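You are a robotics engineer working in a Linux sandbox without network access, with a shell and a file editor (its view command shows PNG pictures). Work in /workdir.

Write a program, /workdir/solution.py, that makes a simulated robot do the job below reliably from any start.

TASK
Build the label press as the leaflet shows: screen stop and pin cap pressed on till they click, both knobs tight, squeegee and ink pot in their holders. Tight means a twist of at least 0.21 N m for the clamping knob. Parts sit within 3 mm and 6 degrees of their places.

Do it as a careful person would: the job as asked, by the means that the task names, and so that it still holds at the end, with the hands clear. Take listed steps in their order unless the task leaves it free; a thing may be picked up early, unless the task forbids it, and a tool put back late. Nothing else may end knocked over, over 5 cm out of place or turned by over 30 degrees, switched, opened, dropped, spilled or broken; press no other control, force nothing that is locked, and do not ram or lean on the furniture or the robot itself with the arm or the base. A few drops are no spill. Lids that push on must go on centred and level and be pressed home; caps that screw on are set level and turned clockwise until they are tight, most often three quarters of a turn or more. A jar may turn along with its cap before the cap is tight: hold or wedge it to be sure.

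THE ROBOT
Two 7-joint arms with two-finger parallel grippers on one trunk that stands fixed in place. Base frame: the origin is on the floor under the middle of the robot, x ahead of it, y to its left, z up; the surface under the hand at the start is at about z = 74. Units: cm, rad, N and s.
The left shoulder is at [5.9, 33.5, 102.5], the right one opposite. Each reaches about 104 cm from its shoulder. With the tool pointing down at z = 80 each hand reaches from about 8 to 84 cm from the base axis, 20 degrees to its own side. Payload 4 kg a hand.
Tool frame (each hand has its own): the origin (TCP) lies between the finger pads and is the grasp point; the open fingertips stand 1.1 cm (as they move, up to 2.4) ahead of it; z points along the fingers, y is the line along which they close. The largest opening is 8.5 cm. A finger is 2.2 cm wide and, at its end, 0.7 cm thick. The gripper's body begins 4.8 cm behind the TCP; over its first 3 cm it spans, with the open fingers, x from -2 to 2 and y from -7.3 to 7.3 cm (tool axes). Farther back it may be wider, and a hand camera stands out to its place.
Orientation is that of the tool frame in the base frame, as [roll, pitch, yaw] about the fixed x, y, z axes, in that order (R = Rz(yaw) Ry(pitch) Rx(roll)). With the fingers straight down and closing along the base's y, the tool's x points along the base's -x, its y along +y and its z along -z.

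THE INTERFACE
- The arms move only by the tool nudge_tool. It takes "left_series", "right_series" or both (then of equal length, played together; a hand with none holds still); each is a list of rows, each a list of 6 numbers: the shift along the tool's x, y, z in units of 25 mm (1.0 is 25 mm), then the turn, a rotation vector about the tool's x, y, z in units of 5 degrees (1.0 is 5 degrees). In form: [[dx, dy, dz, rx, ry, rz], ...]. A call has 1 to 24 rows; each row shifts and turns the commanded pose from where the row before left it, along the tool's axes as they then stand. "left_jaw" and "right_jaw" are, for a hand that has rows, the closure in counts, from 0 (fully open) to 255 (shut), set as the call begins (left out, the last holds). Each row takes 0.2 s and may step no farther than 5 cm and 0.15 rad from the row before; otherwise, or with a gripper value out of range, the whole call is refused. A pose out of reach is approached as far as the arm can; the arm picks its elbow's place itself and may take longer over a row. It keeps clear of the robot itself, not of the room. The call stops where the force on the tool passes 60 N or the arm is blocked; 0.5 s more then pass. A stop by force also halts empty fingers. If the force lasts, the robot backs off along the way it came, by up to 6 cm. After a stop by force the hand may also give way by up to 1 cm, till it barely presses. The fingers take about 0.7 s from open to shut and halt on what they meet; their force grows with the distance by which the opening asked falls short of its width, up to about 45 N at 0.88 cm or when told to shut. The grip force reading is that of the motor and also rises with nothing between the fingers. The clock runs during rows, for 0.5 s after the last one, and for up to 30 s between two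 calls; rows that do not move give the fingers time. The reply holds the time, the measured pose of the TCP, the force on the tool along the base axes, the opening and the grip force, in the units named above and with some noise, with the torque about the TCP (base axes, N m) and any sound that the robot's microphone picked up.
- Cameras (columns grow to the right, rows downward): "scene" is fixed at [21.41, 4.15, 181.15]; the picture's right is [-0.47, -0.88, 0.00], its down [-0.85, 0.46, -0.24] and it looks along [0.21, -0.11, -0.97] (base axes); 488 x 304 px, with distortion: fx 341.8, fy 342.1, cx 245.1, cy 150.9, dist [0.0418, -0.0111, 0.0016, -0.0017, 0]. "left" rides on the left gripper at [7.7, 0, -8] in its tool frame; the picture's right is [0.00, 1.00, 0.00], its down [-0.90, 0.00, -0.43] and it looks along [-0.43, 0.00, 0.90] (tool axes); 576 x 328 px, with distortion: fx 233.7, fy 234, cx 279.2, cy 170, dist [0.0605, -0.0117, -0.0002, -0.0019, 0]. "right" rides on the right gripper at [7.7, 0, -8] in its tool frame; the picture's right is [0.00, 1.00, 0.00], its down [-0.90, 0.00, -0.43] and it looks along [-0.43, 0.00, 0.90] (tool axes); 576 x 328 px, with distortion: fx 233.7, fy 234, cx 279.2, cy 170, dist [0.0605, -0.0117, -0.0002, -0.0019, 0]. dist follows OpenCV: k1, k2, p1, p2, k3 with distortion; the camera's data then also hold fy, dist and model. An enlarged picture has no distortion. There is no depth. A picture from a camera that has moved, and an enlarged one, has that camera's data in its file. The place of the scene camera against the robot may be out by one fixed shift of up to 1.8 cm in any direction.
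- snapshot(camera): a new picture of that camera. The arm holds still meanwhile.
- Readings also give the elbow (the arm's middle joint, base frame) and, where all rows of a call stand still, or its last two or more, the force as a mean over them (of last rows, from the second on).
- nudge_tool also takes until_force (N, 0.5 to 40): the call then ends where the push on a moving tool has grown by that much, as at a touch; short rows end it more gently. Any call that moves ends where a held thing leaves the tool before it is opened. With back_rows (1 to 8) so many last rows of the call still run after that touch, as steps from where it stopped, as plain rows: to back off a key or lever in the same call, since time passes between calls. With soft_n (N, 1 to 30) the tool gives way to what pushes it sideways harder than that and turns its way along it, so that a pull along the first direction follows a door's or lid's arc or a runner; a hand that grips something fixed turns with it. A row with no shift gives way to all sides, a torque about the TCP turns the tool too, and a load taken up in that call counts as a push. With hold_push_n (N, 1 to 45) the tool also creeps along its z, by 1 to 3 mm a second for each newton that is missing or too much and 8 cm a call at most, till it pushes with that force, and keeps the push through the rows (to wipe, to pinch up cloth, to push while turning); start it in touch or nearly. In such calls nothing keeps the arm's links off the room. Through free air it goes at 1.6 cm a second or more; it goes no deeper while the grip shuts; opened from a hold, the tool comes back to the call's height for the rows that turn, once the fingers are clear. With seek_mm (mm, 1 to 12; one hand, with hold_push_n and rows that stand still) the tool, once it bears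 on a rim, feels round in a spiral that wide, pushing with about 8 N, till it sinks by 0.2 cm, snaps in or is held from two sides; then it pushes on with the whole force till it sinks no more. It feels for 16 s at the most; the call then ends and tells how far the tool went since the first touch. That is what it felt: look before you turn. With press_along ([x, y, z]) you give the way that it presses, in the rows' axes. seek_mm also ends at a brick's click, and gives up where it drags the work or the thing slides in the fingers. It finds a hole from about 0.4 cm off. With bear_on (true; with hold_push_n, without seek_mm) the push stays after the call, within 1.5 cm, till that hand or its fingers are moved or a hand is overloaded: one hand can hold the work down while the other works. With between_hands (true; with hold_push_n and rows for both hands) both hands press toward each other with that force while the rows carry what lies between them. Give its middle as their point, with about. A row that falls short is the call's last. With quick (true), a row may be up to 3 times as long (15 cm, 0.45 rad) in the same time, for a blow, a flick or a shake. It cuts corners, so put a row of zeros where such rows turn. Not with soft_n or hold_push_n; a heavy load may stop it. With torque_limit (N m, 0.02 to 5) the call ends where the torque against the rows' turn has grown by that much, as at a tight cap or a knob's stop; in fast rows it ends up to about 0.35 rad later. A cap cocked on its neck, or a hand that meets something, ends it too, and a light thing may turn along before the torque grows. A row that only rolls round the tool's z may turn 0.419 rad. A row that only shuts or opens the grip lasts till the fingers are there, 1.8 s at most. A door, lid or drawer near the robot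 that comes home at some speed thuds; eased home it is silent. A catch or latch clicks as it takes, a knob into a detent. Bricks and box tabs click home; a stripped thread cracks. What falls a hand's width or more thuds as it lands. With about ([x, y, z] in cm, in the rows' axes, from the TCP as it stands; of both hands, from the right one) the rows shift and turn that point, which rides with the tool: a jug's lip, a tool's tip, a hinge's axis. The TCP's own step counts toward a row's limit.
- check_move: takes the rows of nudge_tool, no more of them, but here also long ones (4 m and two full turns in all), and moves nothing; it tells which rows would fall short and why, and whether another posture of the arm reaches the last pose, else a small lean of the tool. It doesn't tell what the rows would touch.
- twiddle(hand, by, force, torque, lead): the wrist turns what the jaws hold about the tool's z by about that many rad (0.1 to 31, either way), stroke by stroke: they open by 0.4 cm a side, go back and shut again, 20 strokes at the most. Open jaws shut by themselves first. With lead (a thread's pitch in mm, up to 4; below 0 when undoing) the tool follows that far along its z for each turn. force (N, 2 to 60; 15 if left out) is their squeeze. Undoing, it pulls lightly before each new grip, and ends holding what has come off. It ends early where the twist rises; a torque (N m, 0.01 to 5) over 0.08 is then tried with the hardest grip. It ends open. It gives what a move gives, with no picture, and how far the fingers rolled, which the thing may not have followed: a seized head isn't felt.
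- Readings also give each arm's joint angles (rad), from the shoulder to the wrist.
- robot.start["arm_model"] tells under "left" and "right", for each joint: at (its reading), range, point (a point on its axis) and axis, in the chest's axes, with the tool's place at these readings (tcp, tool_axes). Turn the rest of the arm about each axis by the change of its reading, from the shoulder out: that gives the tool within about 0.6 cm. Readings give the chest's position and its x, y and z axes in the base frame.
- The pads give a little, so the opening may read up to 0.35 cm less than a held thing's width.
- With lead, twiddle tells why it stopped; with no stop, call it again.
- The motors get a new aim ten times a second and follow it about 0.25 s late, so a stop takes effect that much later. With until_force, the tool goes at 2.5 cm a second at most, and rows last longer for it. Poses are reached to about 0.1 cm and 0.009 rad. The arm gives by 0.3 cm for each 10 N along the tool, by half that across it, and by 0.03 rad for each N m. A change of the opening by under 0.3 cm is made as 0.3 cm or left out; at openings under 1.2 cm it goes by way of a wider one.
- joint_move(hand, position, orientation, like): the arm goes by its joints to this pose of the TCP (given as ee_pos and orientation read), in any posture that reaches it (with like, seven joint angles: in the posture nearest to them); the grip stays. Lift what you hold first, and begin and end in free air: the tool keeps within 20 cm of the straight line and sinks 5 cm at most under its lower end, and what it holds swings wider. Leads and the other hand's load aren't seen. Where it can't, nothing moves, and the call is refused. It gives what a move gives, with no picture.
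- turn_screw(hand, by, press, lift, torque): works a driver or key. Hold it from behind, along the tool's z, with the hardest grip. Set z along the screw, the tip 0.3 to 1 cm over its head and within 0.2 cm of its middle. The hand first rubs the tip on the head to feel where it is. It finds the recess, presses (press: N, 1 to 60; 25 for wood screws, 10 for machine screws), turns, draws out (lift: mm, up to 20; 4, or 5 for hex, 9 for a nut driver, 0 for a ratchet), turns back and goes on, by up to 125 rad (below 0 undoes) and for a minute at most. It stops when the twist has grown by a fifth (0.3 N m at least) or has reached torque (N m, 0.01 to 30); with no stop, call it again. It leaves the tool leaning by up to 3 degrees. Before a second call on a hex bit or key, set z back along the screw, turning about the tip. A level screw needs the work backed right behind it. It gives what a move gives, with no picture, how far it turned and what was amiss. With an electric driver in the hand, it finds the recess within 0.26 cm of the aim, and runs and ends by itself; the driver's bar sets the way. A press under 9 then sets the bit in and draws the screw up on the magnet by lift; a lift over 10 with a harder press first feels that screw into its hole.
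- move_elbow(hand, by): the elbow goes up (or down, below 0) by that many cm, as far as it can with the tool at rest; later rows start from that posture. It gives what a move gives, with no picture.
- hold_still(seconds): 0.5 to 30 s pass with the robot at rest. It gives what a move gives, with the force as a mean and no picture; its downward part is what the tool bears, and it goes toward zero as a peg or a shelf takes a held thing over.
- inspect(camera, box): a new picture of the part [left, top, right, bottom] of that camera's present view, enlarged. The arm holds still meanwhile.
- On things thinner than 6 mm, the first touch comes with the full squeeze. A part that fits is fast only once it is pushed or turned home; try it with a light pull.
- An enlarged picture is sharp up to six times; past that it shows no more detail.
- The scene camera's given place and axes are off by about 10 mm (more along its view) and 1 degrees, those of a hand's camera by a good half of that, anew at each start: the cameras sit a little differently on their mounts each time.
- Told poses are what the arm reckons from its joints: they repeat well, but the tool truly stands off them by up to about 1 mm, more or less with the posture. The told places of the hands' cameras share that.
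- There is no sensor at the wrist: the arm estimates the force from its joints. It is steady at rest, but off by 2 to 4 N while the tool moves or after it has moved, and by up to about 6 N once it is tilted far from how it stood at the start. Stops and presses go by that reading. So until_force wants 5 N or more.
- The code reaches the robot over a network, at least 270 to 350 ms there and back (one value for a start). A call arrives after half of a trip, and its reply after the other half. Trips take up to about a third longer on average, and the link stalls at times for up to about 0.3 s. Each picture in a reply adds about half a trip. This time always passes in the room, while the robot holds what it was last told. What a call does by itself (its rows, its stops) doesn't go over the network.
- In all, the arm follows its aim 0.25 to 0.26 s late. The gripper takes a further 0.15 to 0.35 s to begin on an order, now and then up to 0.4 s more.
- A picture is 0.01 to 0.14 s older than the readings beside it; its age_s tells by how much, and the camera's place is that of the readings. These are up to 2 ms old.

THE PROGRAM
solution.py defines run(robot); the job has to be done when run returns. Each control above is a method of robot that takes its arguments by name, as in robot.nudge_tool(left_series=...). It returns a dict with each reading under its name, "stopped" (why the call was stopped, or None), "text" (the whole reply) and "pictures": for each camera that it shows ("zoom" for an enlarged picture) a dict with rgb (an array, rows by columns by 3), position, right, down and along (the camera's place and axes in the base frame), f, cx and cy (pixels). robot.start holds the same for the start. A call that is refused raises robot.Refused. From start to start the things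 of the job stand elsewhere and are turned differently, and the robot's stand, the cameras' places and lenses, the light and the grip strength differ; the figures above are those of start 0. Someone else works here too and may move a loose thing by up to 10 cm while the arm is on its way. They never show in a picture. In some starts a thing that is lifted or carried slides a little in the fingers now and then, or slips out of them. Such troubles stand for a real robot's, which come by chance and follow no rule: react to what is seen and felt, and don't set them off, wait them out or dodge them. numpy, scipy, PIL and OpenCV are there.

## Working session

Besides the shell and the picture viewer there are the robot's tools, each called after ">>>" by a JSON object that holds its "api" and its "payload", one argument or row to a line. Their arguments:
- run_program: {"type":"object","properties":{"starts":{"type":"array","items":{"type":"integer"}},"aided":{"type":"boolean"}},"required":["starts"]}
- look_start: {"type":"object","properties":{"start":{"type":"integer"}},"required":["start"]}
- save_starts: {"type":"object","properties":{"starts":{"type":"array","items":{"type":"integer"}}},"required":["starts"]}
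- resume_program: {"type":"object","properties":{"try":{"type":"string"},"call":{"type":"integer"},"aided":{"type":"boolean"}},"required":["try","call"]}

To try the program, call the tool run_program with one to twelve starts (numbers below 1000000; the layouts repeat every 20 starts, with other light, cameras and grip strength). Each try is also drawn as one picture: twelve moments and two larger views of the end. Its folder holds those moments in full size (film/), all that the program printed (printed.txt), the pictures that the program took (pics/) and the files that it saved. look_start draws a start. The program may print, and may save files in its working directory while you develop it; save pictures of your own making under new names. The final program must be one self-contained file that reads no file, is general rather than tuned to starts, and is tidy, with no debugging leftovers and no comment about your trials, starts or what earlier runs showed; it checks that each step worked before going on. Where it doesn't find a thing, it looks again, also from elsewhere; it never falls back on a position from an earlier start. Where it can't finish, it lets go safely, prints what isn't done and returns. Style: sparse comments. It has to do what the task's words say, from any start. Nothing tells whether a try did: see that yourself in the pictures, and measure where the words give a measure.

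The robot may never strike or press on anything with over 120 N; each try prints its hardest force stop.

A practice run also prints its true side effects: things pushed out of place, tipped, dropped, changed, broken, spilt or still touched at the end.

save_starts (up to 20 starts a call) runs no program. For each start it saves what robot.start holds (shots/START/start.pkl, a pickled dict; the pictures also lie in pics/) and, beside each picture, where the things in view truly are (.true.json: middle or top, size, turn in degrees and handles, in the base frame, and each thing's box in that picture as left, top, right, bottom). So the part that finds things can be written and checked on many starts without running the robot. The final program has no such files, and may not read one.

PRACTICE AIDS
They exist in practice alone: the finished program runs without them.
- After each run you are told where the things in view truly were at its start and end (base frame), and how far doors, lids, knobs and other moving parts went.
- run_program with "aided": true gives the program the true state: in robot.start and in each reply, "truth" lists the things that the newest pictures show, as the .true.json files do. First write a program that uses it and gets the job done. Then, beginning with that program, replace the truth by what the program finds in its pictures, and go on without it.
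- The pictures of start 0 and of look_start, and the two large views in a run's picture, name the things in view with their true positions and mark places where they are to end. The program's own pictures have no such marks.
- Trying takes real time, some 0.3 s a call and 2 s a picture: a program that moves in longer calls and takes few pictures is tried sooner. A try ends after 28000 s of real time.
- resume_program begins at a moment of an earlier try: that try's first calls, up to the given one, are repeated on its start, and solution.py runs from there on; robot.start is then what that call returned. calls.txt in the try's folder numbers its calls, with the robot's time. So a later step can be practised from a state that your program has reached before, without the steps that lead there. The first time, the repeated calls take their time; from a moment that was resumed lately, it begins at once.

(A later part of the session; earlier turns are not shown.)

>>> {"api": "run_program", "payload": {
  "starts": [600,601,602,603,605,606,608,613,614,617,620,633],
  "aided": true
}}

```text
start 600: the program ran to its end; ended at 1651 s after 831 calls; force stops 0; side effects: none; picture: runs/039_start600/film.png
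truly, at the start (base frame, cm): press base middle [50.4, -18.0, 77.3], turned -96.0 degrees; platen post middle [39.2, -1.1, 76.0], turned -30.0 degrees; label platen middle [45.2, 11.7, 75.0], turned -50.0 degrees; hinge block middle [69.6, -2.4, 77.7], turned 156.0 degrees; hinge block middle [59.1, -2.1, 77.7], turned 116.0 degrees; press head middle [65.3, -43.9, 75.7], turned 162.0 degrees; hinge pin middle [66.4, 13.3, 76.4], turned 0.0 degrees; printing screen middle [47.0, -48.9, 74.7], turned 84.0 degrees; clamp bar middle [44.3, 34.5, 74.5], turned 97.0 degrees; squeegee middle [48.7, 22.8, 74.9], turned -97.0 degrees; white ink pot middle [61.5, 31.0, 76.0], turned -6.0 degrees; pin cap middle [68.9, -23.2, 75.0], turned 97.0 degrees; screen stop middle [56.8, 9.4, 74.9], turned -2.0 degrees; clamping knob middle [40.8, -36.2, 75.1], turned -54.0 degrees; clamping knob middle [76.4, -33.0, 75.1], turned 169.0 degrees; leaflet middle [85.3, -3.2, 87.3], turned -96.0 degrees
truly, at the end (base frame, cm): press base middle [50.4, -18.0, 77.3], turned -96.0 degrees; label platen middle [47.3, -17.7, 78.7], turned 84.0 degrees; hinge block middle [60.3, -24.5, 78.4], turned -96.0 degrees; hinge block middle [61.5, -13.8, 78.4], turned 84.0 degrees; press head middle [58.9, -19.0, 80.9], turned -96.0 degrees; hinge pin middle [60.9, -18.7, 80.4], turned 174.0 degrees; printing screen middle [48.8, -17.9, 80.7], turned -96.0 degrees; clamp bar middle [57.4, -18.8, 80.9], turned 84.0 degrees; squeegee middle [46.5, -8.2, 77.9], turned 84.0 degrees; white ink pot middle [44.5, -26.4, 76.7], turned 33.0 degrees; pin cap middle [60.1, -26.4, 80.4], turned 174.0 degrees; screen stop middle [39.8, -16.9, 77.4], turned -39.0 degrees; clamping knob middle [57.2,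 -21.8, 82.6], turned 172.0 degrees; clamping knob middle [57.8, -15.9, 82.6], turned 37.0 degrees
the fingers missed the clamp bar
The press is built.
# worst 0.22 platen post unseen; knob [-0.03  0.16 -0.15] t0 y0; squeegee [-0.03  0.08 -0.1 ] t4 y0
# real 2961 s, waiting 2853 s; robot 1650 s

start 601: the program ran to its end; ended at 1527 s after 770 calls; force stops 0; side effects: none; picture: runs/039_start601/film.png
truly, at the start (base frame, cm): press base middle [37.4, -19.7, 77.3], turned -90.0 degrees; platen post middle [37.9, 20.5, 76.0], turned -9.0 degrees; label platen middle [25.5, 2.2, 75.0], turned 143.0 degrees; hinge block middle [41.9, 13.7, 77.7], turned 127.0 degrees; hinge block middle [60.4, -18.7, 77.7], turned -155.0 degrees; press head middle [51.3, -41.2, 75.7], turned -82.0 degrees; hinge pin middle [51.4, 13.4, 76.4], turned 0.0 degrees; printing screen middle [34.2, -47.3, 74.7], turned -91.0 degrees; clamp bar middle [28.4, 20.2, 74.5], turned 17.0 degrees; squeegee middle [48.1, 27.2, 74.9], turned -77.0 degrees; white ink pot middle [31.7, 37.6, 76.0], turned -36.0 degrees; screen stop middle [64.7, 20.6, 74.9], turned -86.0 degrees; clamping knob middle [20.1, -12.7, 75.1], turned -20.0 degrees; leaflet middle [74.4, -9.4, 87.3], turned -86.0 degrees
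truly, at the end (base frame, cm): press base middle [37.4, -19.7, 77.3], turned -90.0 degrees; hinge block middle [47.8, -25.0, 78.4], turned 90.0 degrees; hinge block middle [47.9, -14.3, 78.4], turned 89.0 degrees; press head middle [45.9, -19.7, 80.9], turned -90.0 degrees; hinge pin middle [47.8, -19.3, 80.4], turned 180.0 degrees; printing screen middle [35.8, -19.7, 80.7], turned -90.0 degrees; clamp bar middle [44.4, -19.6, 80.9], turned -90.0 degrees; squeegee middle [32.3, -10.4, 77.9], turned 90.0 degrees; white ink pot middle [32.4, -28.5, 76.7], turned -7.0 degrees; pin cap middle [47.8, -27.0, 80.4], turned 180.0 degrees; clamping knob middle [44.4, -16.7, 82.6], turned -112.0 degrees; clamping knob middle [44.4, -22.7, 82.6], turned 36.0 degrees
the fingers missed the platen
The press is built.
# worst 0.25 screen stop unseen; platen post unseen; platen unseen; hinge pin [-0.11 -0.1  -0.2 ] t0 y0; pin cap [-0.09 -0.07 -0.2 ] t0 y0; squeegee [ 0.02 -0.14 -0.1 ] t4 y0
# real 2792 s, waiting 2695 s; robot 1526 s

start 602: the program ran to its end; ended at 1579 s after 809 calls; force stops 0; side effects: none; picture: runs/039_start602/film.png
truly, at the start (base frame, cm): press base middle [48.6, -23.1, 77.3], turned 90.0 degrees; platen post middle [27.4, 11.5, 76.0], turned 112.0 degrees; label platen middle [44.8, 7.8, 75.0], turned 174.0 degrees; hinge block middle [32.7, 3.7, 77.7], turned 60.0 degrees; hinge block middle [29.2, -16.3, 77.7], turned 9.0 degrees; press head middle [67.7, -44.2, 75.7], turned 156.0 degrees; hinge pin middle [56.4, 8.4, 76.4], turned 0.0 degrees; printing screen middle [34.4, -46.4, 74.7], turned -2.0 degrees; clamp bar middle [47.4, -3.3, 74.5], turned 126.0 degrees; squeegee middle [35.9, 26.0, 74.9],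 turned -121.0 degrees; white ink pot middle [35.5, 9.9, 76.0], turned -174.0 degrees; pin cap middle [49.6, -39.5, 75.0], turned 76.0 degrees; screen stop middle [57.8, 33.0, 74.9], turned -18.0 degrees; clamping knob middle [47.5, -48.8, 75.1], turned -25.0 degrees; leaflet middle [76.0, -15.3, 87.3], turned -94.0 degrees
truly, at the end (base frame, cm): press base middle [48.6, -23.1, 77.3], turned 90.0 degrees; hinge block middle [38.2, -17.7, 78.4], turned -90.0 degrees; hinge block middle [38.1, -28.4, 78.4], turned 90.0 degrees; press head middle [40.1, -23.0, 80.9], turned 89.0 degrees; hinge pin middle [38.1, -23.4, 80.5], turned 179.0 degrees; printing screen middle [50.1, -23.1, 80.7], turned 90.0 degrees; clamp bar middle [41.5, -23.1, 80.9], turned -91.0 degrees; squeegee middle [53.6, -32.3, 77.9], turned 90.0 degrees; white ink pot middle [53.7, -14.1, 76.7], turned 77.0 degrees; pin cap middle [38.2, -15.7, 80.5], turned 179.0 degrees; clamping knob middle [41.5, -26.0, 82.6], turned -137.0 degrees; clamping knob middle [41.6, -20.0, 82.6], turned 4.0 degrees
the press head is no longer where it lay
The press is built.
# worst 0.19 screen stop unseen; platen post unseen; platen unseen
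# real 2832 s, waiting 2735 s; robot 1578 s

start 603: the program ran to its end; ended at 1558 s after 781 calls; force stops 0; side effects: none; picture: runs/039_start603/film.png
truly, at the start (base frame, cm): press base middle [55.4, -17.7, 77.3], turned 97.0 degrees; platen post middle [36.4, -8.2, 76.0], turned -157.0 degrees; label platen middle [47.5, 14.6, 75.0], turned 136.0 degrees; hinge block middle [64.4, 0.8, 77.7], turned 179.0 degrees; hinge block middle [52.2, -41.0, 77.7], turned 37.0 degrees; press head middle [63.8, -59.3, 75.7], turned -93.0 degrees; hinge pin middle [66.4, 13.3, 76.4], turned 0.0 degrees; printing screen middle [47.9, -57.8, 74.7], turned -13.0 degrees; clamp bar middle [43.1, 35.4, 74.5], turned -152.0 degrees; squeegee middle [58.0, 31.6, 74.9], turned -101.0 degrees; white ink pot middle [58.6, 20.3, 76.0], turned 66.0 degrees; pin cap middle [63.2, -35.4, 75.0], turned 111.0 degrees; screen stop middle [73.5, -4.2, 74.9], turned -84.0 degrees; clamping knob middle [40.8, -34.3, 75.1], turned 141.0 degrees; clamping knob middle [73.1, -36.7, 75.1], turned 177.0 degrees
truly, at the end (base frame, cm): press base middle [55.4, -17.7, 77.3], turned 97.0 degrees; hinge block middle [45.6, -24.3, 78.4], turned -83.0 degrees; hinge block middle [44.4, -13.6, 78.4], turned -83.0 degrees; press head middle [47.0, -18.6, 80.9], turned 97.0 degrees; hinge pin middle [45.1, -19.3, 80.4], turned 7.0 degrees; printing screen middle [56.9, -17.4, 80.7], turned 97.0 degrees; clamp bar middle [48.4, -18.4, 80.9], turned -83.0 degrees; squeegee middle [61.5, -26.3, 77.9], turned 97.0 degrees; white ink pot middle [59.4, -8.1, 76.7], turned 106.0 degrees; pin cap middle [44.2, -11.6, 80.4], turned -172.0 degrees; clamping knob middle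 [48.1, -15.5, 82.6], turned 81.0 degrees; clamping knob middle [48.8, -21.4, 82.6], turned 151.0 degrees
The press is built.
# worst 0.25 screen stop unseen; platen post unseen; platen unseen; hinge pin [-0.13 -0.09 -0.2 ] t0 y0
# real 2686 s, waiting 2593 s; robot 1557 s

start 605: the program ran to its end; ended at 1594 s after 767 calls; force stops 0; side effects: none; picture: runs/039_start605/film.png
truly, at the start (base frame, cm): press base middle [34.3, -28.9, 77.3], turned -94.0 degrees; platen post middle [24.4, 13.1, 76.0], turned -6.0 degrees; label platen middle [23.7, 3.6, 75.0], turned 139.0 degrees; hinge block middle [55.8, -31.8, 77.7], turned 119.0 degrees; hinge block middle [30.6, -46.7, 77.7], turned -44.0 degrees; press head middle [55.3, -55.3, 75.7], turned 105.0 degrees; hinge pin middle [51.4, -1.6, 76.4], turned 0.0 degrees; printing screen middle [32.8, -73.5, 74.7], turned -149.0 degrees; clamp bar middle [24.9, -10.8, 74.5], turned -3.0 degrees; squeegee middle [38.9, 8.4, 74.9], turned -120.0 degrees; white ink pot middle [45.4, 22.4, 76.0], turned -56.0 degrees; pin cap middle [46.4, -44.2, 75.0], turned 90.0 degrees; screen stop middle [32.1, -1.0, 74.9], turned 109.0 degrees; clamping knob middle [37.3, -46.3, 75.1], turned -89.0 degrees; clamping knob middle [56.9, -72.2, 75.1], turned -166.0 degrees; leaflet middle [73.6, -35.7, 87.3], turned -82.0 degrees
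truly, at the end (base frame, cm): press base middle [34.3, -28.9, 77.3], turned -94.0 degrees; platen post middle [31.2, -28.7, 76.7], turned 86.0 degrees; label platen middle [31.2, -28.7, 78.7], turned -94.0 degrees; hinge block middle [44.5, -34.9, 78.4], turned 86.0 degrees; hinge block middle [45.2, -24.2, 78.4], turned 86.0 degrees; press head middle [42.8, -29.4, 80.9], turned -94.0 degrees; hinge pin middle [44.8, -29.1, 80.4], turned -8.0 degrees; printing screen middle [32.8, -28.8, 80.7], turned -93.0 degrees; clamp bar middle [41.4, -29.2, 80.9], turned -93.0 degrees; squeegee middle [29.9, -19.3, 77.9], turned 86.0 degrees; white ink pot middle [28.8, -37.5, 76.7], turned -74.0 degrees; pin cap middle [44.3, -36.8, 80.5], turned 177.0 degrees; screen stop middle [23.7, -28.2, 77.4], turned 55.0 degrees; clamping knob middle [41.6, -26.3, 82.6], turned 33.0 degrees; clamping knob middle [41.2, -32.3, 82.6], turned 100.0 degrees
the fingers missed the knob
The press is built.
# worst 0.23 knob [-0.1   0.14 -0.15] t0 y0
# real 2905 s, waiting 2814 s; robot 1593 s

start 606: the program ran to its end; ended at 1437 s after 744 calls; force stops 0; side effects: none; picture: runs/039_start606/film.png
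truly, at the start (base frame, cm): press base middle [37.5, -26.0, 77.3], turned -90.0 degrees; platen post middle [20.5, -20.1, 76.0], turned -93.0 degrees; label platen middle [26.5, -7.2, 75.0], turned -150.0 degrees; hinge block middle [49.7, -11.0, 77.7], turned 47.0 degrees; hinge block middle [57.4, -21.2, 77.7], turned 87.0 degrees; press head middle [53.6, -52.8, 75.7], turned -50.0 degrees; hinge pin middle [51.4, 3.4, 76.4], turned 0.0 degrees; printing screen middle [35.0, -54.8, 74.7], turned -89.0 degrees; clamp bar middle [61.9, -3.0, 74.5], turned -122.0 degrees; squeegee middle [25.2, 15.3, 74.9], turned -120.0 degrees; white ink pot middle [37.2, 1.3, 76.0], turned -155.0 degrees; pin cap middle [48.7, -43.9, 75.0], turned 67.0 degrees; screen stop middle [41.6, -8.4, 74.9], turned 120.0 degrees; clamping knob middle [29.4, -43.7, 75.1], turned -73.0 degrees; clamping knob middle [40.2, -66.5, 75.1], turned 141.0 degrees; leaflet middle [73.9, -32.7, 87.3], turned -95.0 degrees
truly, at the end (base frame, cm): press base middle [37.5, -26.0, 77.3], turned -90.0 degrees; platen post middle [34.3, -26.0, 76.7], turned 0.0 degrees; hinge block middle [48.0, -31.4, 78.4], turned 90.0 degrees; hinge block middle [48.0, -20.6, 78.4], turned 90.0 degrees; press head middle [46.1, -26.1, 80.9], turned -90.0 degrees; hinge pin middle [48.0, -25.7, 80.4], turned -178.0 degrees; printing screen middle [36.0, -26.1, 80.7], turned -90.0 degrees; clamp bar middle [44.6, -26.0, 80.9], turned 90.0 degrees; squeegee middle [32.5, -16.7, 77.9], turned 90.0 degrees; white ink pot middle [32.5, -34.8, 76.7], turned 162.0 degrees; pin cap middle [48.0, -33.4, 80.5], turned -180.0 degrees; screen stop middle [26.8, -26.0, 77.4], turned 47.0 degrees; clamping knob middle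 [44.7, -23.1, 82.6], turned 111.0 degrees; clamping knob middle [44.7, -29.1, 82.6], turned -177.0 degrees
The press is built.
# worst 0.27 platen unseen; knob [-0.03  0.18 -0.15] t0 y0; knob [-0.03  0.22 -0.15] t0 y0
# real 2713 s, waiting 2618 s; robot 1437 s

start 608: the program ran to its end; ended at 1530 s after 746 calls; force stops 0; side effects: none; picture: runs/039_start608/film.png
truly, at the start (base frame, cm): press base middle [36.2, -22.5, 77.3], turned -87.0 degrees; platen post middle [42.4, -2.6, 76.0], turned 97.0 degrees; label platen middle [31.0, 5.1, 75.0], turned 129.0 degrees; hinge block middle [67.9, -1.4, 77.7], turned 133.0 degrees; hinge block middle [23.9, -41.5, 77.7], turned -175.0 degrees; press head middle [52.9, -47.4, 75.7], turned 69.0 degrees; hinge pin middle [51.4, 8.4, 76.4], turned 0.0 degrees; printing screen middle [33.1, -66.6, 74.7], turned -41.0 degrees; clamp bar middle [22.4, 31.2, 74.5], turned 92.0 degrees; squeegee middle [39.2, 20.8, 74.9], turned -111.0 degrees; white ink pot middle [29.5, 16.7, 76.0], turned 76.0 degrees; pin cap middle [43.5, -43.1, 75.0], turned 114.0 degrees; screen stop middle [55.5, -10.5, 74.9], turned 69.0 degrees; clamping knob middle [54.0, -20.1, 75.1], turned 153.0 degrees; clamping knob middle [52.2, -38.6, 75.1], turned -27.0 degrees; leaflet middle [70.1, -31.8, 87.3], turned -89.0 degrees
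truly, at the end (base frame, cm): press base middle [36.2, -22.5, 77.3], turned -87.0 degrees; platen post middle [33.0, -22.7, 76.7], turned -176.0 degrees; hinge block middle [46.9, -27.3, 78.4], turned 93.0 degrees; hinge block middle [46.4, -16.6, 78.4], turned 93.0 degrees; press head middle [44.7, -22.1, 80.9], turned -86.0 degrees; hinge pin middle [46.6, -21.5, 80.4], turned -177.0 degrees; printing screen middle [34.7, -22.6, 80.7], turned -87.0 degrees; clamp bar middle [43.3, -22.1, 80.9], turned 94.0 degrees; squeegee middle [30.6, -13.5, 77.9], turned 93.0 degrees; white ink pot middle [31.7, -31.8, 76.7], turned 21.0 degrees; pin cap middle [47.0, -29.2, 80.4], turned -177.0 degrees; screen stop middle [25.5, -23.1, 77.4], turned -43.0 degrees; clamping knob middle [43.4, -25.1, 82.6], turned 122.0 degrees; clamping knob middle [43.0, -19.1, 82.6], turned 28.0 degrees
The press is built.
# worst 0.29 platen unseen; hinge pin [-0.2  -0.07 -0.2 ] t0 y0; pin cap [-0.17 -0.01 -0.2 ] t0 y0; knob [-0.18 -0.05 -0.15] t0 y0; knob [-0.16  0.07 -0.15] t0 y0
# real 2757 s, waiting 2663 s; robot 1529 s

start 613: the program ran to its end; ended at 1503 s after 734 calls; force stops 0; side effects: none; picture: runs/039_start613/film.png
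truly, at the start (base frame, cm): press base middle [48.3, -19.9, 77.3], turned -92.0 degrees; platen post middle [37.9, 14.8, 76.0], turned 174.0 degrees; label platen middle [52.9, 4.3, 75.0], turned -77.0 degrees; hinge block middle [68.0, -17.3, 77.7], turned 24.0 degrees; hinge block middle [65.9, -33.4, 77.7], turned -83.0 degrees; press head middle [70.5, -57.6, 75.7], turned -45.0 degrees; hinge pin middle [61.4, 8.4, 76.4], turned 0.0 degrees; printing screen middle [43.4, -67.4, 74.7], turned 146.0 degrees; clamp bar middle [36.0, -3.2, 74.5], turned 176.0 degrees; squeegee middle [49.0, 27.6, 74.9], turned -87.0 degrees; white ink pot middle [36.2, 3.2, 76.0], turned -156.0 degrees; pin cap middle [58.4, -36.3, 75.0], turned 112.0 degrees; screen stop middle [44.5, 15.2, 74.9], turned -55.0 degrees; clamping knob middle [46.5, -38.1, 75.1], turned 73.0 degrees; clamping knob middle [49.5, -46.4, 75.1], turned -22.0 degrees; leaflet middle [82.8, -25.5, 87.3], turned -93.0 degrees
truly, at the end (base frame, cm): press base middle [48.3, -19.9, 77.3], turned -92.0 degrees; hinge block middle [59.0, -14.9, 78.4], turned -93.0 degrees; hinge block middle [58.5, -25.7, 78.4], turned -92.0 degrees; press head middle [56.8, -20.2, 80.9], turned -93.0 degrees; hinge pin middle [58.8, -19.9, 80.4], turned -3.0 degrees; printing screen middle [46.7, -19.7, 80.7], turned -94.0 degrees; clamp bar middle [55.3, -20.1, 80.9], turned 86.0 degrees; squeegee middle [43.7, -10.4, 77.9], turned 88.0 degrees; white ink pot middle [42.9, -28.7, 76.7], turned 153.0 degrees; pin cap middle [58.4, -27.6, 80.4], turned 177.0 degrees; screen stop middle [37.6, -19.5, 77.4], turned -49.0 degrees; clamping knob middle [55.2, -23.1, 82.6], turned 179.0 degrees; clamping knob middle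 [55.5, -17.2, 82.6], turned -31.0 degrees
The press is built.
# worst 0.23 platen post unseen; platen unseen; pin cap [-0.04 -0.12 -0.2 ] t0 y0
# real 2874 s, waiting 2781 s; robot 1502 s

start 614: the program ran to its end; ended at 1517 s after 760 calls; force stops 0; side effects: none; picture: runs/039_start614/film.png
truly, at the start (base frame, cm): press base middle [39.6, -21.3, 77.3], turned 179.0 degrees; platen post middle [44.3, -2.9, 76.0], turned -75.0 degrees; label platen middle [33.4, 7.7, 75.0], turned 1.0 degrees; hinge block middle [40.6, 15.3, 77.7], turned -8.0 degrees; hinge block middle [54.0, -50.1, 77.7], turned 175.0 degrees; press head middle [55.0, -62.3, 75.7], turned 64.0 degrees; hinge pin middle [56.4, 8.4, 76.4], turned 0.0 degrees; printing screen middle [35.2, -56.2, 74.7], turned -67.0 degrees; clamp bar middle [61.2, 11.4, 74.5], turned 97.0 degrees; squeegee middle [49.7, 25.8, 74.9], turned -84.0 degrees; white ink pot middle [50.7, -3.7, 76.0], turned -164.0 degrees; pin cap middle [44.0, -41.8, 75.0], turned 63.0 degrees; screen stop middle [57.5, -12.3, 74.9], turned -133.0 degrees; clamping knob middle [34.0, -41.5, 75.1], turned -90.0 degrees; clamping knob middle [25.6, -40.9, 75.1], turned -144.0 degrees; leaflet middle [78.7, -12.4, 87.3], turned -85.0 degrees
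truly, at the end (base frame, cm): press base middle [39.6, -21.3, 77.3], turned 179.0 degrees; hinge block middle [33.9, -31.7, 78.4], turned 179.0 degrees; hinge block middle [44.7, -32.0, 78.4], turned 178.0 degrees; press head middle [39.3, -29.8, 80.9], turned 178.0 degrees; hinge pin middle [39.7, -31.8, 80.4], turned -92.0 degrees; printing screen middle [39.7, -19.8, 80.7], turned 179.0 degrees; clamp bar middle [39.4, -28.4, 80.9], turned 179.0 degrees; squeegee middle [49.0, -16.5, 77.9], turned 179.0 degrees; white ink pot middle [30.9, -16.1, 76.7], turned 115.0 degrees; pin cap middle [32.0, -31.6, 80.4], turned 88.0 degrees; clamping knob middle [36.4, -28.3, 82.6], turned -127.0 degrees; clamping knob middle [42.4, -28.5, 82.6], turned 21.0 degrees
The press is built.
# worst 0.21 screen stop unseen; platen post unseen; platen unseen
# real 2700 s, waiting 2606 s; robot 1517 s

start 617: the program ran to its end; ended at 1428 s after 715 calls; force stops 0; side effects: none; picture: runs/039_start617/film.png
truly, at the start (base frame, cm): press base middle [41.0, -13.4, 77.3], turned -89.0 degrees; platen post middle [58.8, 5.1, 76.0], turned -113.0 degrees; label platen middle [36.6, 22.7, 75.0], turned 13.0 degrees; hinge block middle [29.3, 8.1, 77.7], turned -169.0 degrees; hinge block middle [58.8, -1.5, 77.7], turned 39.0 degrees; press head middle [57.5, -36.8, 75.7], turned -10.0 degrees; hinge pin middle [56.4, 18.4, 76.4], turned 0.0 degrees; printing screen middle [38.6, -52.2, 74.7], turned 26.0 degrees; clamp bar middle [47.1, 23.4, 74.5], turned -28.0 degrees; squeegee middle [47.9, 33.5, 74.9], turned -94.0 degrees; white ink pot middle [33.8, 33.4, 76.0], turned -80.0 degrees; pin cap middle [58.4, -25.9, 75.0], turned 58.0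 degrees; screen stop middle [58.6, 30.4, 74.9], turned 15.0 degrees; clamping knob middle [37.1, -31.9, 75.1], turned -154.0 degrees; clamping knob middle [45.3, -35.8, 75.1], turned -132.0 degrees
truly, at the end (base frame, cm): press base middle [41.0, -13.4, 77.3], turned -89.0 degrees; label platen middle [37.8, -13.4, 78.7], turned 91.0 degrees; hinge block middle [51.5, -18.7, 78.4], turned 91.0 degrees; hinge block middle [51.4, -8.0, 78.4], turned -89.0 degrees; press head middle [49.4, -13.5, 80.9], turned -89.0 degrees; hinge pin middle [51.4, -13.0, 80.5], turned -175.0 degrees; printing screen middle [39.3, -13.6, 80.7], turned -89.0 degrees; clamp bar middle [48.0, -13.4, 80.9], turned 91.0 degrees; squeegee middle [35.8, -4.2, 77.9], turned 91.0 degrees; white ink pot middle [36.1, -22.4, 76.7], turned -37.0 degrees; pin cap middle [51.6, -20.8, 80.5], turned -179.0 degrees; screen stop middle [30.3, -13.6, 77.4], turned 120.0 degrees; clamping knob middle [47.9, -10.5, 82.6], turned -173.0 degrees; clamping knob middle [48.0, -16.5, 82.6], turned -32.0 degrees
the pin cap lies otherwise than was thought
The press is built.
# worst 0.26 platen post unseen; press head [ 0.2  -0.16 -0.06] t0 y0; screen [ 0.18 -0.11 -0.09] t0 y0
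# real 2523 s, waiting 2432 s; robot 1428 s

start 620: the program ran to its end; ended at 1565 s after 787 calls; force stops 0; side effects: none; picture: runs/039_start620/film.png
truly, at the start (base frame, cm): press base middle [50.5, -18.0, 77.3], turned -96.0 degrees; platen post middle [39.2, -1.0, 76.0], turned -30.0 degrees; label platen middle [45.2, 11.7, 75.0], turned -50.0 degrees; hinge block middle [69.6, -2.4, 77.7], turned 156.0 degrees; hinge block middle [59.1, -2.0, 77.7], turned 116.0 degrees; press head middle [65.4, -43.9, 75.7], turned 162.0 degrees; hinge pin middle [66.4, 13.4, 76.4], turned 0.0 degrees; printing screen middle [47.0, -48.9, 74.7], turned 84.0 degrees; clamp bar middle [44.3, 34.5, 74.5], turned 97.0 degrees; squeegee middle [48.7, 22.9, 74.9], turned -97.0 degrees; white ink pot middle [61.5, 31.0, 76.0], turned -6.0 degrees; pin cap middle [68.9, -23.2, 75.0], turned 97.0 degrees; screen stop middle [56.8, 9.4, 74.9], turned -2.0 degrees; clamping knob middle [40.8, -36.2, 75.1], turned -54.0 degrees; clamping knob middle [76.4, -32.9, 75.1], turned 169.0 degrees
truly, at the end (base frame, cm): press base middle [50.4, -18.0, 77.3], turned -96.0 degrees; hinge block middle [60.3, -24.5, 78.4], turned -96.0 degrees; hinge block middle [61.5, -13.8, 78.4], turned 84.0 degrees; press head middle [58.9, -19.1, 80.9], turned -97.0 degrees; hinge pin middle [60.9, -18.8, 80.4], turned -8.0 degrees; printing screen middle [48.9, -17.9, 80.7], turned -96.0 degrees; clamp bar middle [57.5, -18.8, 80.9], turned 84.0 degrees; squeegee middle [46.5, -8.2, 77.9], turned 84.0 degrees; white ink pot middle [44.4, -26.3, 76.7], turned 84.0 degrees; pin cap middle [60.1, -26.5, 80.5], turned -13.0 degrees; screen stop middle [39.8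, -16.9, 77.4], turned 145.0 degrees; clamping knob middle [57.9, -15.9, 82.6], turned -42.0 degrees; clamping knob middle [57.2, -21.9, 82.6], turned 35.0 degrees
the press head is no longer where it lay
the pin cap lies otherwise than was thought
the squeegee slipped out of the fingers
The press is built.
# worst 0.27 platen post unseen; platen unseen; knob [ 0.    0.22 -0.15] t0 y0; knob [ 0.04  0.19 -0.15] t0 y0
# real 2739 s, waiting 2637 s; robot 1564 s

start 633: the program ran to its end; ended at 1619 s after 840 calls; force stops 0; side effects: none; picture: runs/039_start633/film.png
truly, at the start (base frame, cm): press base middle [48.3, -19.9, 77.3], turned -92.0 degrees; platen post middle [37.9, 14.8, 76.0], turned 174.0 degrees; label platen middle [52.9, 4.3, 75.0], turned -77.0 degrees; hinge block middle [68.0, -17.4, 77.7], turned 24.0 degrees; hinge block middle [65.9, -33.5, 77.7], turned -83.0 degrees; press head middle [70.5, -57.6, 75.7], turned -45.0 degrees; hinge pin middle [61.4, 8.4, 76.4], turned 0.0 degrees; printing screen middle [43.3, -67.4, 74.7], turned 146.0 degrees; clamp bar middle [36.0, -3.3, 74.5], turned 176.0 degrees; squeegee middle [49.0, 27.6, 74.9], turned -87.0 degrees; white ink pot middle [36.2, 3.2, 76.0], turned -156.0 degrees; pin cap middle [58.4, -36.3, 75.0], turned 112.0 degrees; screen stop middle [44.5, 15.2, 74.9], turned -55.0 degrees; clamping knob middle [46.5, -38.1, 75.1], turned 73.0 degrees; clamping knob middle [49.5, -46.4, 75.1], turned -22.0 degrees; leaflet middle [82.8, -25.5, 87.3], turned -94.0 degrees
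truly, at the end (base frame, cm): press base middle [48.3, -19.9, 77.3], turned -92.0 degrees; hinge block middle [59.0, -14.9, 78.4], turned 87.0 degrees; hinge block middle [58.5, -25.7, 78.4], turned -92.0 degrees; press head middle [56.8, -20.3, 80.9], turned -92.0 degrees; hinge pin middle [58.8, -19.9, 80.4], turned -2.0 degrees; printing screen middle [46.7, -19.9, 80.7], turned -93.0 degrees; clamp bar middle [55.3, -20.1, 80.9], turned 87.0 degrees; squeegee middle [43.6, -10.4, 77.9], turned 88.0 degrees; white ink pot middle [42.9, -28.5, 76.7], turned 28.0 degrees; pin cap middle [58.5, -27.6, 80.4], turned -2.0 degrees; clamping knob middle [55.5, -17.2, 82.6], turned -108.0 degrees; clamping knob middle [55.3, -23.2, 82.6], turned -106.0 degrees
the hinge block slipped out of the fingers
the hinge block slipped out of the fingers
The press is built.
# worst 0.21 screen stop unseen; platen post unseen; platen unseen
# real 2947 s, waiting 2830 s; robot 1618 s
```

```bash
cd /workdir && ls && cat build.sh && wc -l src/*.py && ls /tmp/final_037.py /tmp/src_037
```

```text
__pycache__
build.sh
dev
mont.py
pics
res.sh
runs
seg.sh
shots
solution.py
src
start0
tr.sh
view
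#!/bin/bash
# build.sh dev [extra files] | final
cd /workdir
if [ "$1" = final ]; then cat src/*.py | grep -v '#dev$' > solution.py
else shift; cat src/*.py "$@" dev/rec.py > solution.py; fi
python3 -m py_compile solution.py && wc -l solution.py
   196 src/a_geom.py
   218 src/b_models.py
   256 src/c_fit.py
   367 src/c_hunt.py
   383 src/d_hand.py
   148 src/e_plan.py
   344 src/f_scene.py
   174 src/g_move.py
   582 src/h_job.py
  2668 total
/tmp/final_037.py

/tmp/src_037:
a_geom.py
b_models.py
c_fit.py
c_hunt.py
d_hand.py
e_plan.py
f_scene.py
g_move.py
h_job.py
```

```bash
cd /workdir && ./build.sh final && python3 /tmp/unused.py; awk '{ if (length($0) > m) m = length($0) } END { print m }' solution.py; diff /tmp/final_037.py solution.py; grep -n "truth\|open(\|pickle\|#dev\|imwrite\|np.save" solution.py
```

```text
2639 solution.py
def run
attrs set()
note 0 max line 140 0
140
2539c2539
<         """The hinge has play. A pinch on the screen's side, where that belongs, brings it to the middle."""
---
>         """The hinge and the studs have play. A pinch on the screen's side, where that belongs, brings it to the middle."""
2545c2545
<         for attempt in range(4):
---
>         for attempt, within in enumerate(((0.12, 0.13), (0.15, 0.16), (0.18, 0.2), (0.28, 0.35))):
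2550c2550
<             off = (inv(place) @ fit.T)[0, 3]
---
>             off = (inv(place) @ fit.T)[:2, 3]
2553c2553
<             if fit.support < 0.25 or abs(off) < (0.12, 0.15, 0.18, 0.28)[attempt]:
---
>             if fit.support < 0.25 or (abs(off) < within).all():
2556c2556
<                 lead = np.clip(lead - off * (0.7 if attempt else 0.2), -0.3, 0.3)
---
>                 lead = np.clip(lead - off[0] * (0.7 if attempt else 0.2), -0.3, 0.3)
2560a2561
>                 hand.line(shifted(tool, place[:3, 1] * np.clip(-1.3 * off[1], -0.35, 0.35)), 0.1)
2572a2574,2575
>         if seat.kind is SCREEN:
>             self.square_up(seat)
```

```bash
cd /workdir && cat src/h_job.py | head -330
```

```text
# ---------------------------------------------------------------- the job

class Seat:
    """A part's place on the base, the way that it goes in and how deep. A free part may stand at any turn."""

    def __init__(self, kind, place, depth, way=-Z, on_head=False, free=False, drop=0.0, slack=0.45):
        self.kind, self.place, self.depth, self.way = kind, frame(place), depth, way
        self.on_head, self.free, self.drop, self.slack = on_head, free, drop, slack
        self.thing, self.done = None, False

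    def allows(self, off):
        along = off[:3] @ self.way
        return abs(along) < self.slack and norm(off[:3] - along * self.way) < 0.45 and norm(off[3:]) < 0.1


HEAD_PLACE = frame((0, HINGE_Y, 5.3))
GIVE = 1.1  # how far the arm yields before the base slides


def seats():
    return [Seat(STOP, (0, -10.7, PLATE), 1.6, free=True), Seat(POST, (0, -3.2, PLATE), 1.8), Seat(PLATEN, (0, -3.2, 3.8), 1.0),
            *(Seat(BLOCK, (x, HINGE_Y, PLATE), 1.8) for x in (-5.35, 5.35)), Seat(HEAD, HEAD_PLACE[:3, 3], 2.9),
            Seat(PIN, (-6.22, HINGE_Y, HINGE_Z), 13.65, X, free=True, slack=3.4),
            Seat(CAP, (6.25, HINGE_Y, HINGE_Z), 1.3, -X, free=True, slack=0.7),
            Seat(SCREEN, (0, -1.6, 6.1), 2.6, on_head=True), Seat(BAR, (0, 7, 6.5), 2.2, on_head=True, drop=0.5),
            *(Seat(KNOB, (x, 7, 7.6), 1.1, on_head=True, free=True, drop=0.45, slack=0.85) for x in (-3, 3)),
            Seat(POT, (8.9, -5, PLATE), 1.2, free=True), Seat(SQUEEGEE, (-9.3, -5, PLATE), 3.0)]


class Job(Handler):
    def __init__(self, robot):
        super().__init__(robot)
        self.seats, self.tried, self.failures = seats(), None, []

    def seat(self, kind):
        return next(seat for seat in self.seats if seat.kind is kind)

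    def part(self, kind):
        return self.seat(kind).thing

    def goal(self, seat, near=None):
        """Where the part belongs; of the poses that are alike, the one nearest to near."""
        T = (self.part(HEAD).T @ inv(HEAD_PLACE) if seat.on_head else self.base.T) @ seat.place
        if near is None:
            return T
        T = max(T @ seat.kind.alike, key=lambda P: np.trace(P[:3, :3].T @ near[:3, :3]))
        if seat.free:
            axis = np.abs(seat.way)
            T = T @ spin(axis * (rotvec(T[:3, :3].T @ near[:3, :3]) @ axis))
        return T

    def way(self, seat):
        return self.base.T[:3, :3] @ seat.way

    def register(self, hand, views):
        """Corrects the hand's pose by the look of the base, so that both are known in the same terms."""
        prior = np.array([0.2, 0.2, 0.1, 0.005, 0.005, 0.01])
        fit = settle(BASE.shape, self.base.T, views, prior, (span(0.6), span(0.6), span(0.15, 0.15)), self.bodies([self.base]),
                     frame(views[0].eye))
        note("register", gap(self.base.T, fit.T).round(3), round(fit.support, 2), round(fit.count))  #dev
        if fit.count < 60:
            return
        if fit.support < (0.28 if fit.count > 250 else 0.18):
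            raise Shifted("the base is not where it was")
        move = self.base.T @ inv(fit.T)
        hand.offset = move @ hand.offset
        for view in views:
            view.told = move @ view.told
        if fit.support > 0.45 and fit.count > 300:
            hand.usual = hand.usual + (apply(hand.offset, self.base.mid) - self.base.mid - hand.usual) * (0.3, 0.3, 0)

    def follow_head(self, views):
        """The head has some play on its blocks, and what lies on it goes along."""
        head = self.part(HEAD)
        prior = np.array([0.2, 0.15, 0.03, 0.005, 0.005, 0.01])
        home = self.base.T @ HEAD_PLACE
        fit = settle(head.shape, nudged(home, gap(home, head.T) * (1, 1, 0, 0, 0, 0.5)), views, prior, (span(0.4), span(0.3), [0]),
                     self.near(head.mid, 12, [head, self.base]))
        note("head", gap(HEAD_PLACE, inv(self.base.T) @ fit.T).round(3), round(fit.support, 2), round(fit.count))  #dev
        if fit.count > 60 and fit.support > 0.3:
            move = nudged(home, gap(home, fit.T) * (1, 1, 0, 0, 0, 1)) @ inv(head.T)
            for thing in [head] + [seat.thing for seat in self.seats if seat.on_head and seat.thing]:
                thing.T = move @ thing.T

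    def look(self, hand, seat, points, margin=1.5):
        """The whole view and an enlargement of these points, in the base's terms."""
        views = [hand.picture(), hand.picture(points, margin)]
        self.register(hand, views)
        if seat.on_head:
            self.follow_head(views)
        return views

    def aim(self, hand, seat, back):
        """The tool's pose that holds the part so far before its place."""
        return shifted(self.goal(seat, hand.T @ hand.grip), -self.way(seat) * back) @ inv(hand.grip)

    def short(self, hand, seat):
        """How far the held part still has to go."""
        short = (self.aim(hand, seat, 0) @ hand.grip - hand.T @ hand.grip)[:3, 3] @ self.way(seat)
        note("short", round(short, 2))  #dev
        return short

    def hands_toward(self, way):
        """The hands that can work from this side of the base without crossing the other."""
        return [hand for hand in self.hands if hand.side * way[1] > -0.4]

    def approach(self, seat):
        """The poses that the part passes on its way in."""
        goal, way = self.goal(seat), self.way(seat)
        backs = seat.depth + 2, seat.depth / 2 + 0.5, seat.drop
        return [shifted(goal, -way * backs[0] + Z * 3), *(shifted(goal, -way * back) for back in backs)]

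    def handicaps(self, seat):
        """Costs, for each hand and grasp, of being the one that fits the part."""
        fit = self.hands_toward(-self.way(seat))
        costs = np.array([[20 * (hand not in fit) + 3 * max(0, self.failures.count((seat.kind, hand)) - 1)] for hand in self.hands])
        if seat.kind is CAP:
            # The other hand needs reach and room at the far end of the pin.
            pokes = self.pokes(self.end_of(self.seat(PIN)), -self.way(seat))[0]
            costs = costs + [[3 * np.isinf(self.other(hand).arm.ease(pokes)[0]).mean()] for hand in self.hands]
            return costs + [0.15 * (apply(G, hand_corners(2.5)[1]) @ seat.way).max() for G in grasps_of(CAP)[0]]
        return costs

    def present(self, seat):
        """Brings a part before its seat."""
        way = self.way(seat)
        plan = self.fetch(seat.kind, self.approach(seat), self.handicaps(seat))
        hand = plan.hand
        home = plan.target @ inv(hand.grip)
        stops = [shifted(home, -way * (seat.depth + 2 - seat.drop))]
        if seat.kind is PIN:
            # From where the pin sets out, its hand's camera does not see the base.
            stops = [shifted(home, Z * 4.5 - way * 2), shifted(stops[0], Z * 3), stops[0]]
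        self.tried = plan
        hand.travel(stops[0], then=[*stops[1:], home])
        if stops[1:]:
            self.look(hand, seat, self.base.corners)
            for T in stops[1:]:
                hand.check(hand.line(T))
        return hand

    def line_up(self, hand, seat, helper=None):
        for _ in range(4):
            points = np.r_[hand.load, hand.load + self.way(seat) * 3]
            self.regard(hand, [self.look(eye, seat, points, 1.0)[1] for eye in (helper, hand) if eye])
            tool = self.aim(hand, seat, seat.depth + 0.7)
            off = apply(tool @ hand.grip, seat.kind.shape.corners) - hand.load
            note("line up", gap(hand.T @ hand.grip, tool @ hand.grip).round(3))  #dev
            if norm(gap(hand.T, tool)[3:]) > 0.6:
                raise Trouble(f"the {seat.kind.name} has turned in the fingers")
            hand.check(hand.line(tool, 1.0))
            if np.linalg.norm(off, axis=1).max() < 0.3:
                return

    def advance(self, hand, seat, back, force):
        """Pushes the part on till it is so far before its place, feeling for the hole where it sticks."""
        offset, strayed = hand.offset, np.zeros(3)
        for seek in (3, 4, None):
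            hand.push(self.aim(hand, seat, back - 0.12), force)
            if self.short(hand, seat) < back + 0.22:
                return True
            if seek is None:
                break
            hand.bear(self.way(seat), force + 3, seek_mm=seek)
            strayed += self.aside(hand, seat)
            if norm(strayed) > 0.9:
                break
            if self.short(hand, seat) < back + 0.26:
                return True
            hand.offset = shifted(offset, strayed)
        hand.offset = offset
        return False

    def aside(self, hand, seat):
        """The shift across the way that would put the held part on its line."""
        d, way = (self.aim(hand, seat, 0) @ hand.grip - hand.T @ hand.grip)[:3, 3], self.way(seat)
        return d - way * (d @ way)

    def sidle(self, hand, seat):
        """The head is a close fit between its blocks, so one end dips in first and leans on its block."""
        for x, z, roll in ((-0.3, 0.6, 0.11), (-0.3, -0.1, 0.11), (0.2, -0.1, 0.11), (0.2, -1.0, 0), (0, -1.2, 0)):
            if hand.push(self.goal(seat) @ frame((x, 0, seat.depth + z), rot(Y * roll)) @ inv(hand.grip), 9)["stopped"]:
                break

    def thread(self, hand, seat):
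        """Finds the bore by touching spot after spot, for the long pin would swivel if its tip were rubbed about."""
        offset = hand.offset
        for y, z in ((0, 0), *circle(0.42, 6)):
            hand.offset = shifted(offset, self.base.T[:3, :3] @ (0, y, z))
            start = self.aim(hand, seat, seat.depth + 0.5)
            hand.line(start, 0.5)
            hand.push(shifted(start, self.way(seat) * 1.8), 7, 0.1)
            if self.short(hand, seat) < seat.depth - 1:
                return True
            hand.line(start, 0.5)
        hand.offset = offset
        return False

    def draw_back(self, hand, seat):
        hand.line(shifted(hand.T, -self.way(seat) * max(0.5, seat.depth + 2 - self.short(hand, seat))), 1.0, until_force=25)
        hand.check()

    def insert(self, hand, seat, helper=None, force=9):
        for _ in range(3):
            self.line_up(hand, seat, helper)
            if seat.kind is HEAD:
                self.sidle(hand, seat)
            if (seat.kind is not PIN or self.thread(hand, seat)) and self.advance(hand, seat, seat.drop, force):
                return
            self.draw_back(hand, seat)
        raise Trouble(f"the {seat.kind.name} does not go in")

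    def release(self, hand, seat):
        thing = hand.held
        self.let_go(hand, 0.6)
        thing.T, thing.fitted, seat.thing = self.goal(seat, thing.T), True, thing

    def examine(self, seat, views):
        """How far the part is off its place, in the base's axes, and how much the pictures speak for that or against it."""
        thing = seat.thing
        back = np.arange(0.6 if seat.way[0] else 0, -min(seat.depth, 3) - 0.3, -0.12)
        reach = [span(0.24, 0.12) if k == 0 else k * back for k in (self.way(seat) @ thing.T[:3, :3]).round()]
        turns = [spin(Z * a) for a in np.radians(range(0, 72, 8))] if seat.kind is KNOB else [np.eye(4)]
        fit = settle(thing.shape, thing.T, views, np.array([0.12, 0.12, 0.15, 0.02, 0.02, 0.03]), reach,
                     self.near(thing.mid, 10, [thing]), turns=turns)
        off = gap(inv(self.base.T) @ self.goal(seat, fit.T), inv(self.base.T) @ fit.T)
        note("examine", thing.name, off.round(3), round(fit.support, 2), round(fit.count), round(fit.weakest, 2), 0)  #dev
        proof = (fit.weakest - 0.25) * (fit.count > 40)
        if seat.on_head and proof > 0.05 and norm(off[:3]) < 0.5:
            thing.T = nudged(thing.T, gap(thing.T, fit.T) * (1, 1, 0, 0, 0, 1))
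        return off, proof

    def offsets(self, seat, hand=None):
        """Examines the part from where the hand stands, then from other sides."""
        if hand:
            hand.set_jaw(OPEN)
            yield self.examine(seat, self.look(hand, seat, seat.thing.corners))
        point = apply(seat.thing.T, seat.kind.pinches[0][0])
        for hand in self.look_round(point, 26, hand):
            yield self.examine(seat, self.look(hand, seat, seat.thing.corners))

    def confirm(self, seat, hand=None):
        """Looks at a part that has been let go till the case is clear. One that is not in its place counts as loose again."""
        total = 0.0
        for off, proof in self.offsets(seat, hand):
            total += proof if seat.allows(off) else -min(abs(proof), 0.15)
            if not -0.35 < total < 0.1:
                break
        if total <= 0:
            self.forget(seat.thing, True)
            seat.thing = None
            raise Trouble(f"the {seat.kind.name} is not in its place")

    def end_of(self, seat):
        """Where the outer end of the pin or of its cap belongs."""
        return apply(self.goal(seat), (-1.9 if seat.kind is PIN else 2.16, 0, 0))

    def shove(self, seat, short, beyond):
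        """Pushes on the end of the pin or of its cap with the shut fingers."""
        way, end = self.way(seat), self.end_of(seat)
        hand = min(self.hands_toward(-way), key=lambda hand: norm((end - way * 20 - hand.arm.shoulder)[:2]))
        self.poke(hand, end - way * short, way)
        start = hand.T
        hand.push(shifted(start, way * (2 + short + beyond)), 14)
        hand.line(start, 1.0)
        hand.line(shifted(hand.T, Z * HOVER), 2.5)

    def centre_pin(self):
        """The pin can stand off along its axis, for the blocks can lean."""
        pin, cap, lead = self.seat(PIN), self.seat(CAP), 0.0
        for attempt, within in enumerate((0.16, 0.18, 0.2, 0.28)):
            seen = list(itertools.islice((off[0] for off, proof in self.offsets(pin) if proof > 0), 2))
            off = np.mean(seen) if seen else 0.0
            note("centre pin", np.round(seen, 2))  #dev
            if abs(off) < within or (off > 0 and cap.thing is None):
                return
            if attempt < 3:
                lead = np.clip(lead - 0.8 * off * bool(attempt), -0.5, 0.5)
                self.shove(*((pin, -off, lead) if off < 0 else (cap, off, -lead)))
        raise Trouble("the hinge pin stays off its middle")

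    def pokes(self, point, way):
        """Poses with the shut fingers 2 cm before the point, ready to push it along the way, and their costs."""
        tips = np.array([(x, y, fingertip(0)) for x in (-1.1, 1.1) for y in (-0.7, 0.7)])
        poses, costs = [], []
        for yaw, lean, roll in itertools.product(np.radians(range(0, 360, 30)), np.radians([0, 20, 40, 60]), np.radians(range(0, 360, 90))):
            R = rot(Z * (heading(self.base.T) + yaw)) @ rot(-Y * lean) @ DOWN @ rot(Z * roll)
            reach = tips @ R.T @ way
            if R[:, 2] @ way > -0.01 and abs(R[:, 1] @ way) < 0.6:
                poses.append(frame(point - way * 2 - R @ tips[reach > reach.max() - 0.05].mean(0), R))
                costs.append(2 * abs(R[:, 1] @ way) + abs(lean - (0.35 if abs(way[2]) < 0.5 else 0)))
        return poses, np.array(costs)

    def poke(self, hand, point, way, alone=True):
        if not self.view_from(hand, *self.pokes(point, way), alone, 0.0, 0.3, way * 3):
            raise Trouble("the fingers can't get there to push")

    def watch(self, hand, point, axis):
        """Brings the hand's camera to a low view of the point, across the axis."""
        across = math.atan2(axis[1], axis[0]) + math.pi / 2
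        ways = list(itertools.product((22, 30), (0, math.pi), np.radians([0, -25, 25, -45, 45]),
                                      np.radians([65, 55, 45]), np.radians([0, 90, 180, 270])))
        poses = [hand.looking(point, distance, across + side + swerve, tilt, roll) for distance, side, swerve, tilt, roll in ways]
        costs = [distance / 30 + 1.5 * abs(swerve) + 2 * (1.2 - tilt) for distance, _, swerve, tilt, _ in ways]
        return self.view_from(hand, poses, np.array(costs), False)

    def fit_plain(self, seat):
        hand = self.present(seat)
        self.insert(hand, seat)
        self.release(hand, seat)
        return hand

    def holds_fast(self, hand, seat):
        """Tries the held part with a light pull."""
        start = hand.T
        fast = bool(hand.push(shifted(start, -self.way(seat) * 1.5), 6)["stopped"])
        if fast:
            hand.line(start, 0.5)
        return fast

    def fit_stop(self, seat):
        hand, snaps = self.present(seat), self.snaps
        self.insert(hand, seat)
        for force in (22, 32, 42):
            if self.snaps <= snaps:
                hand.bear(-Z, force, 6)
        hand.bear(-Z, 1.5, 5)
        self.short(hand, seat)  #dev
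```

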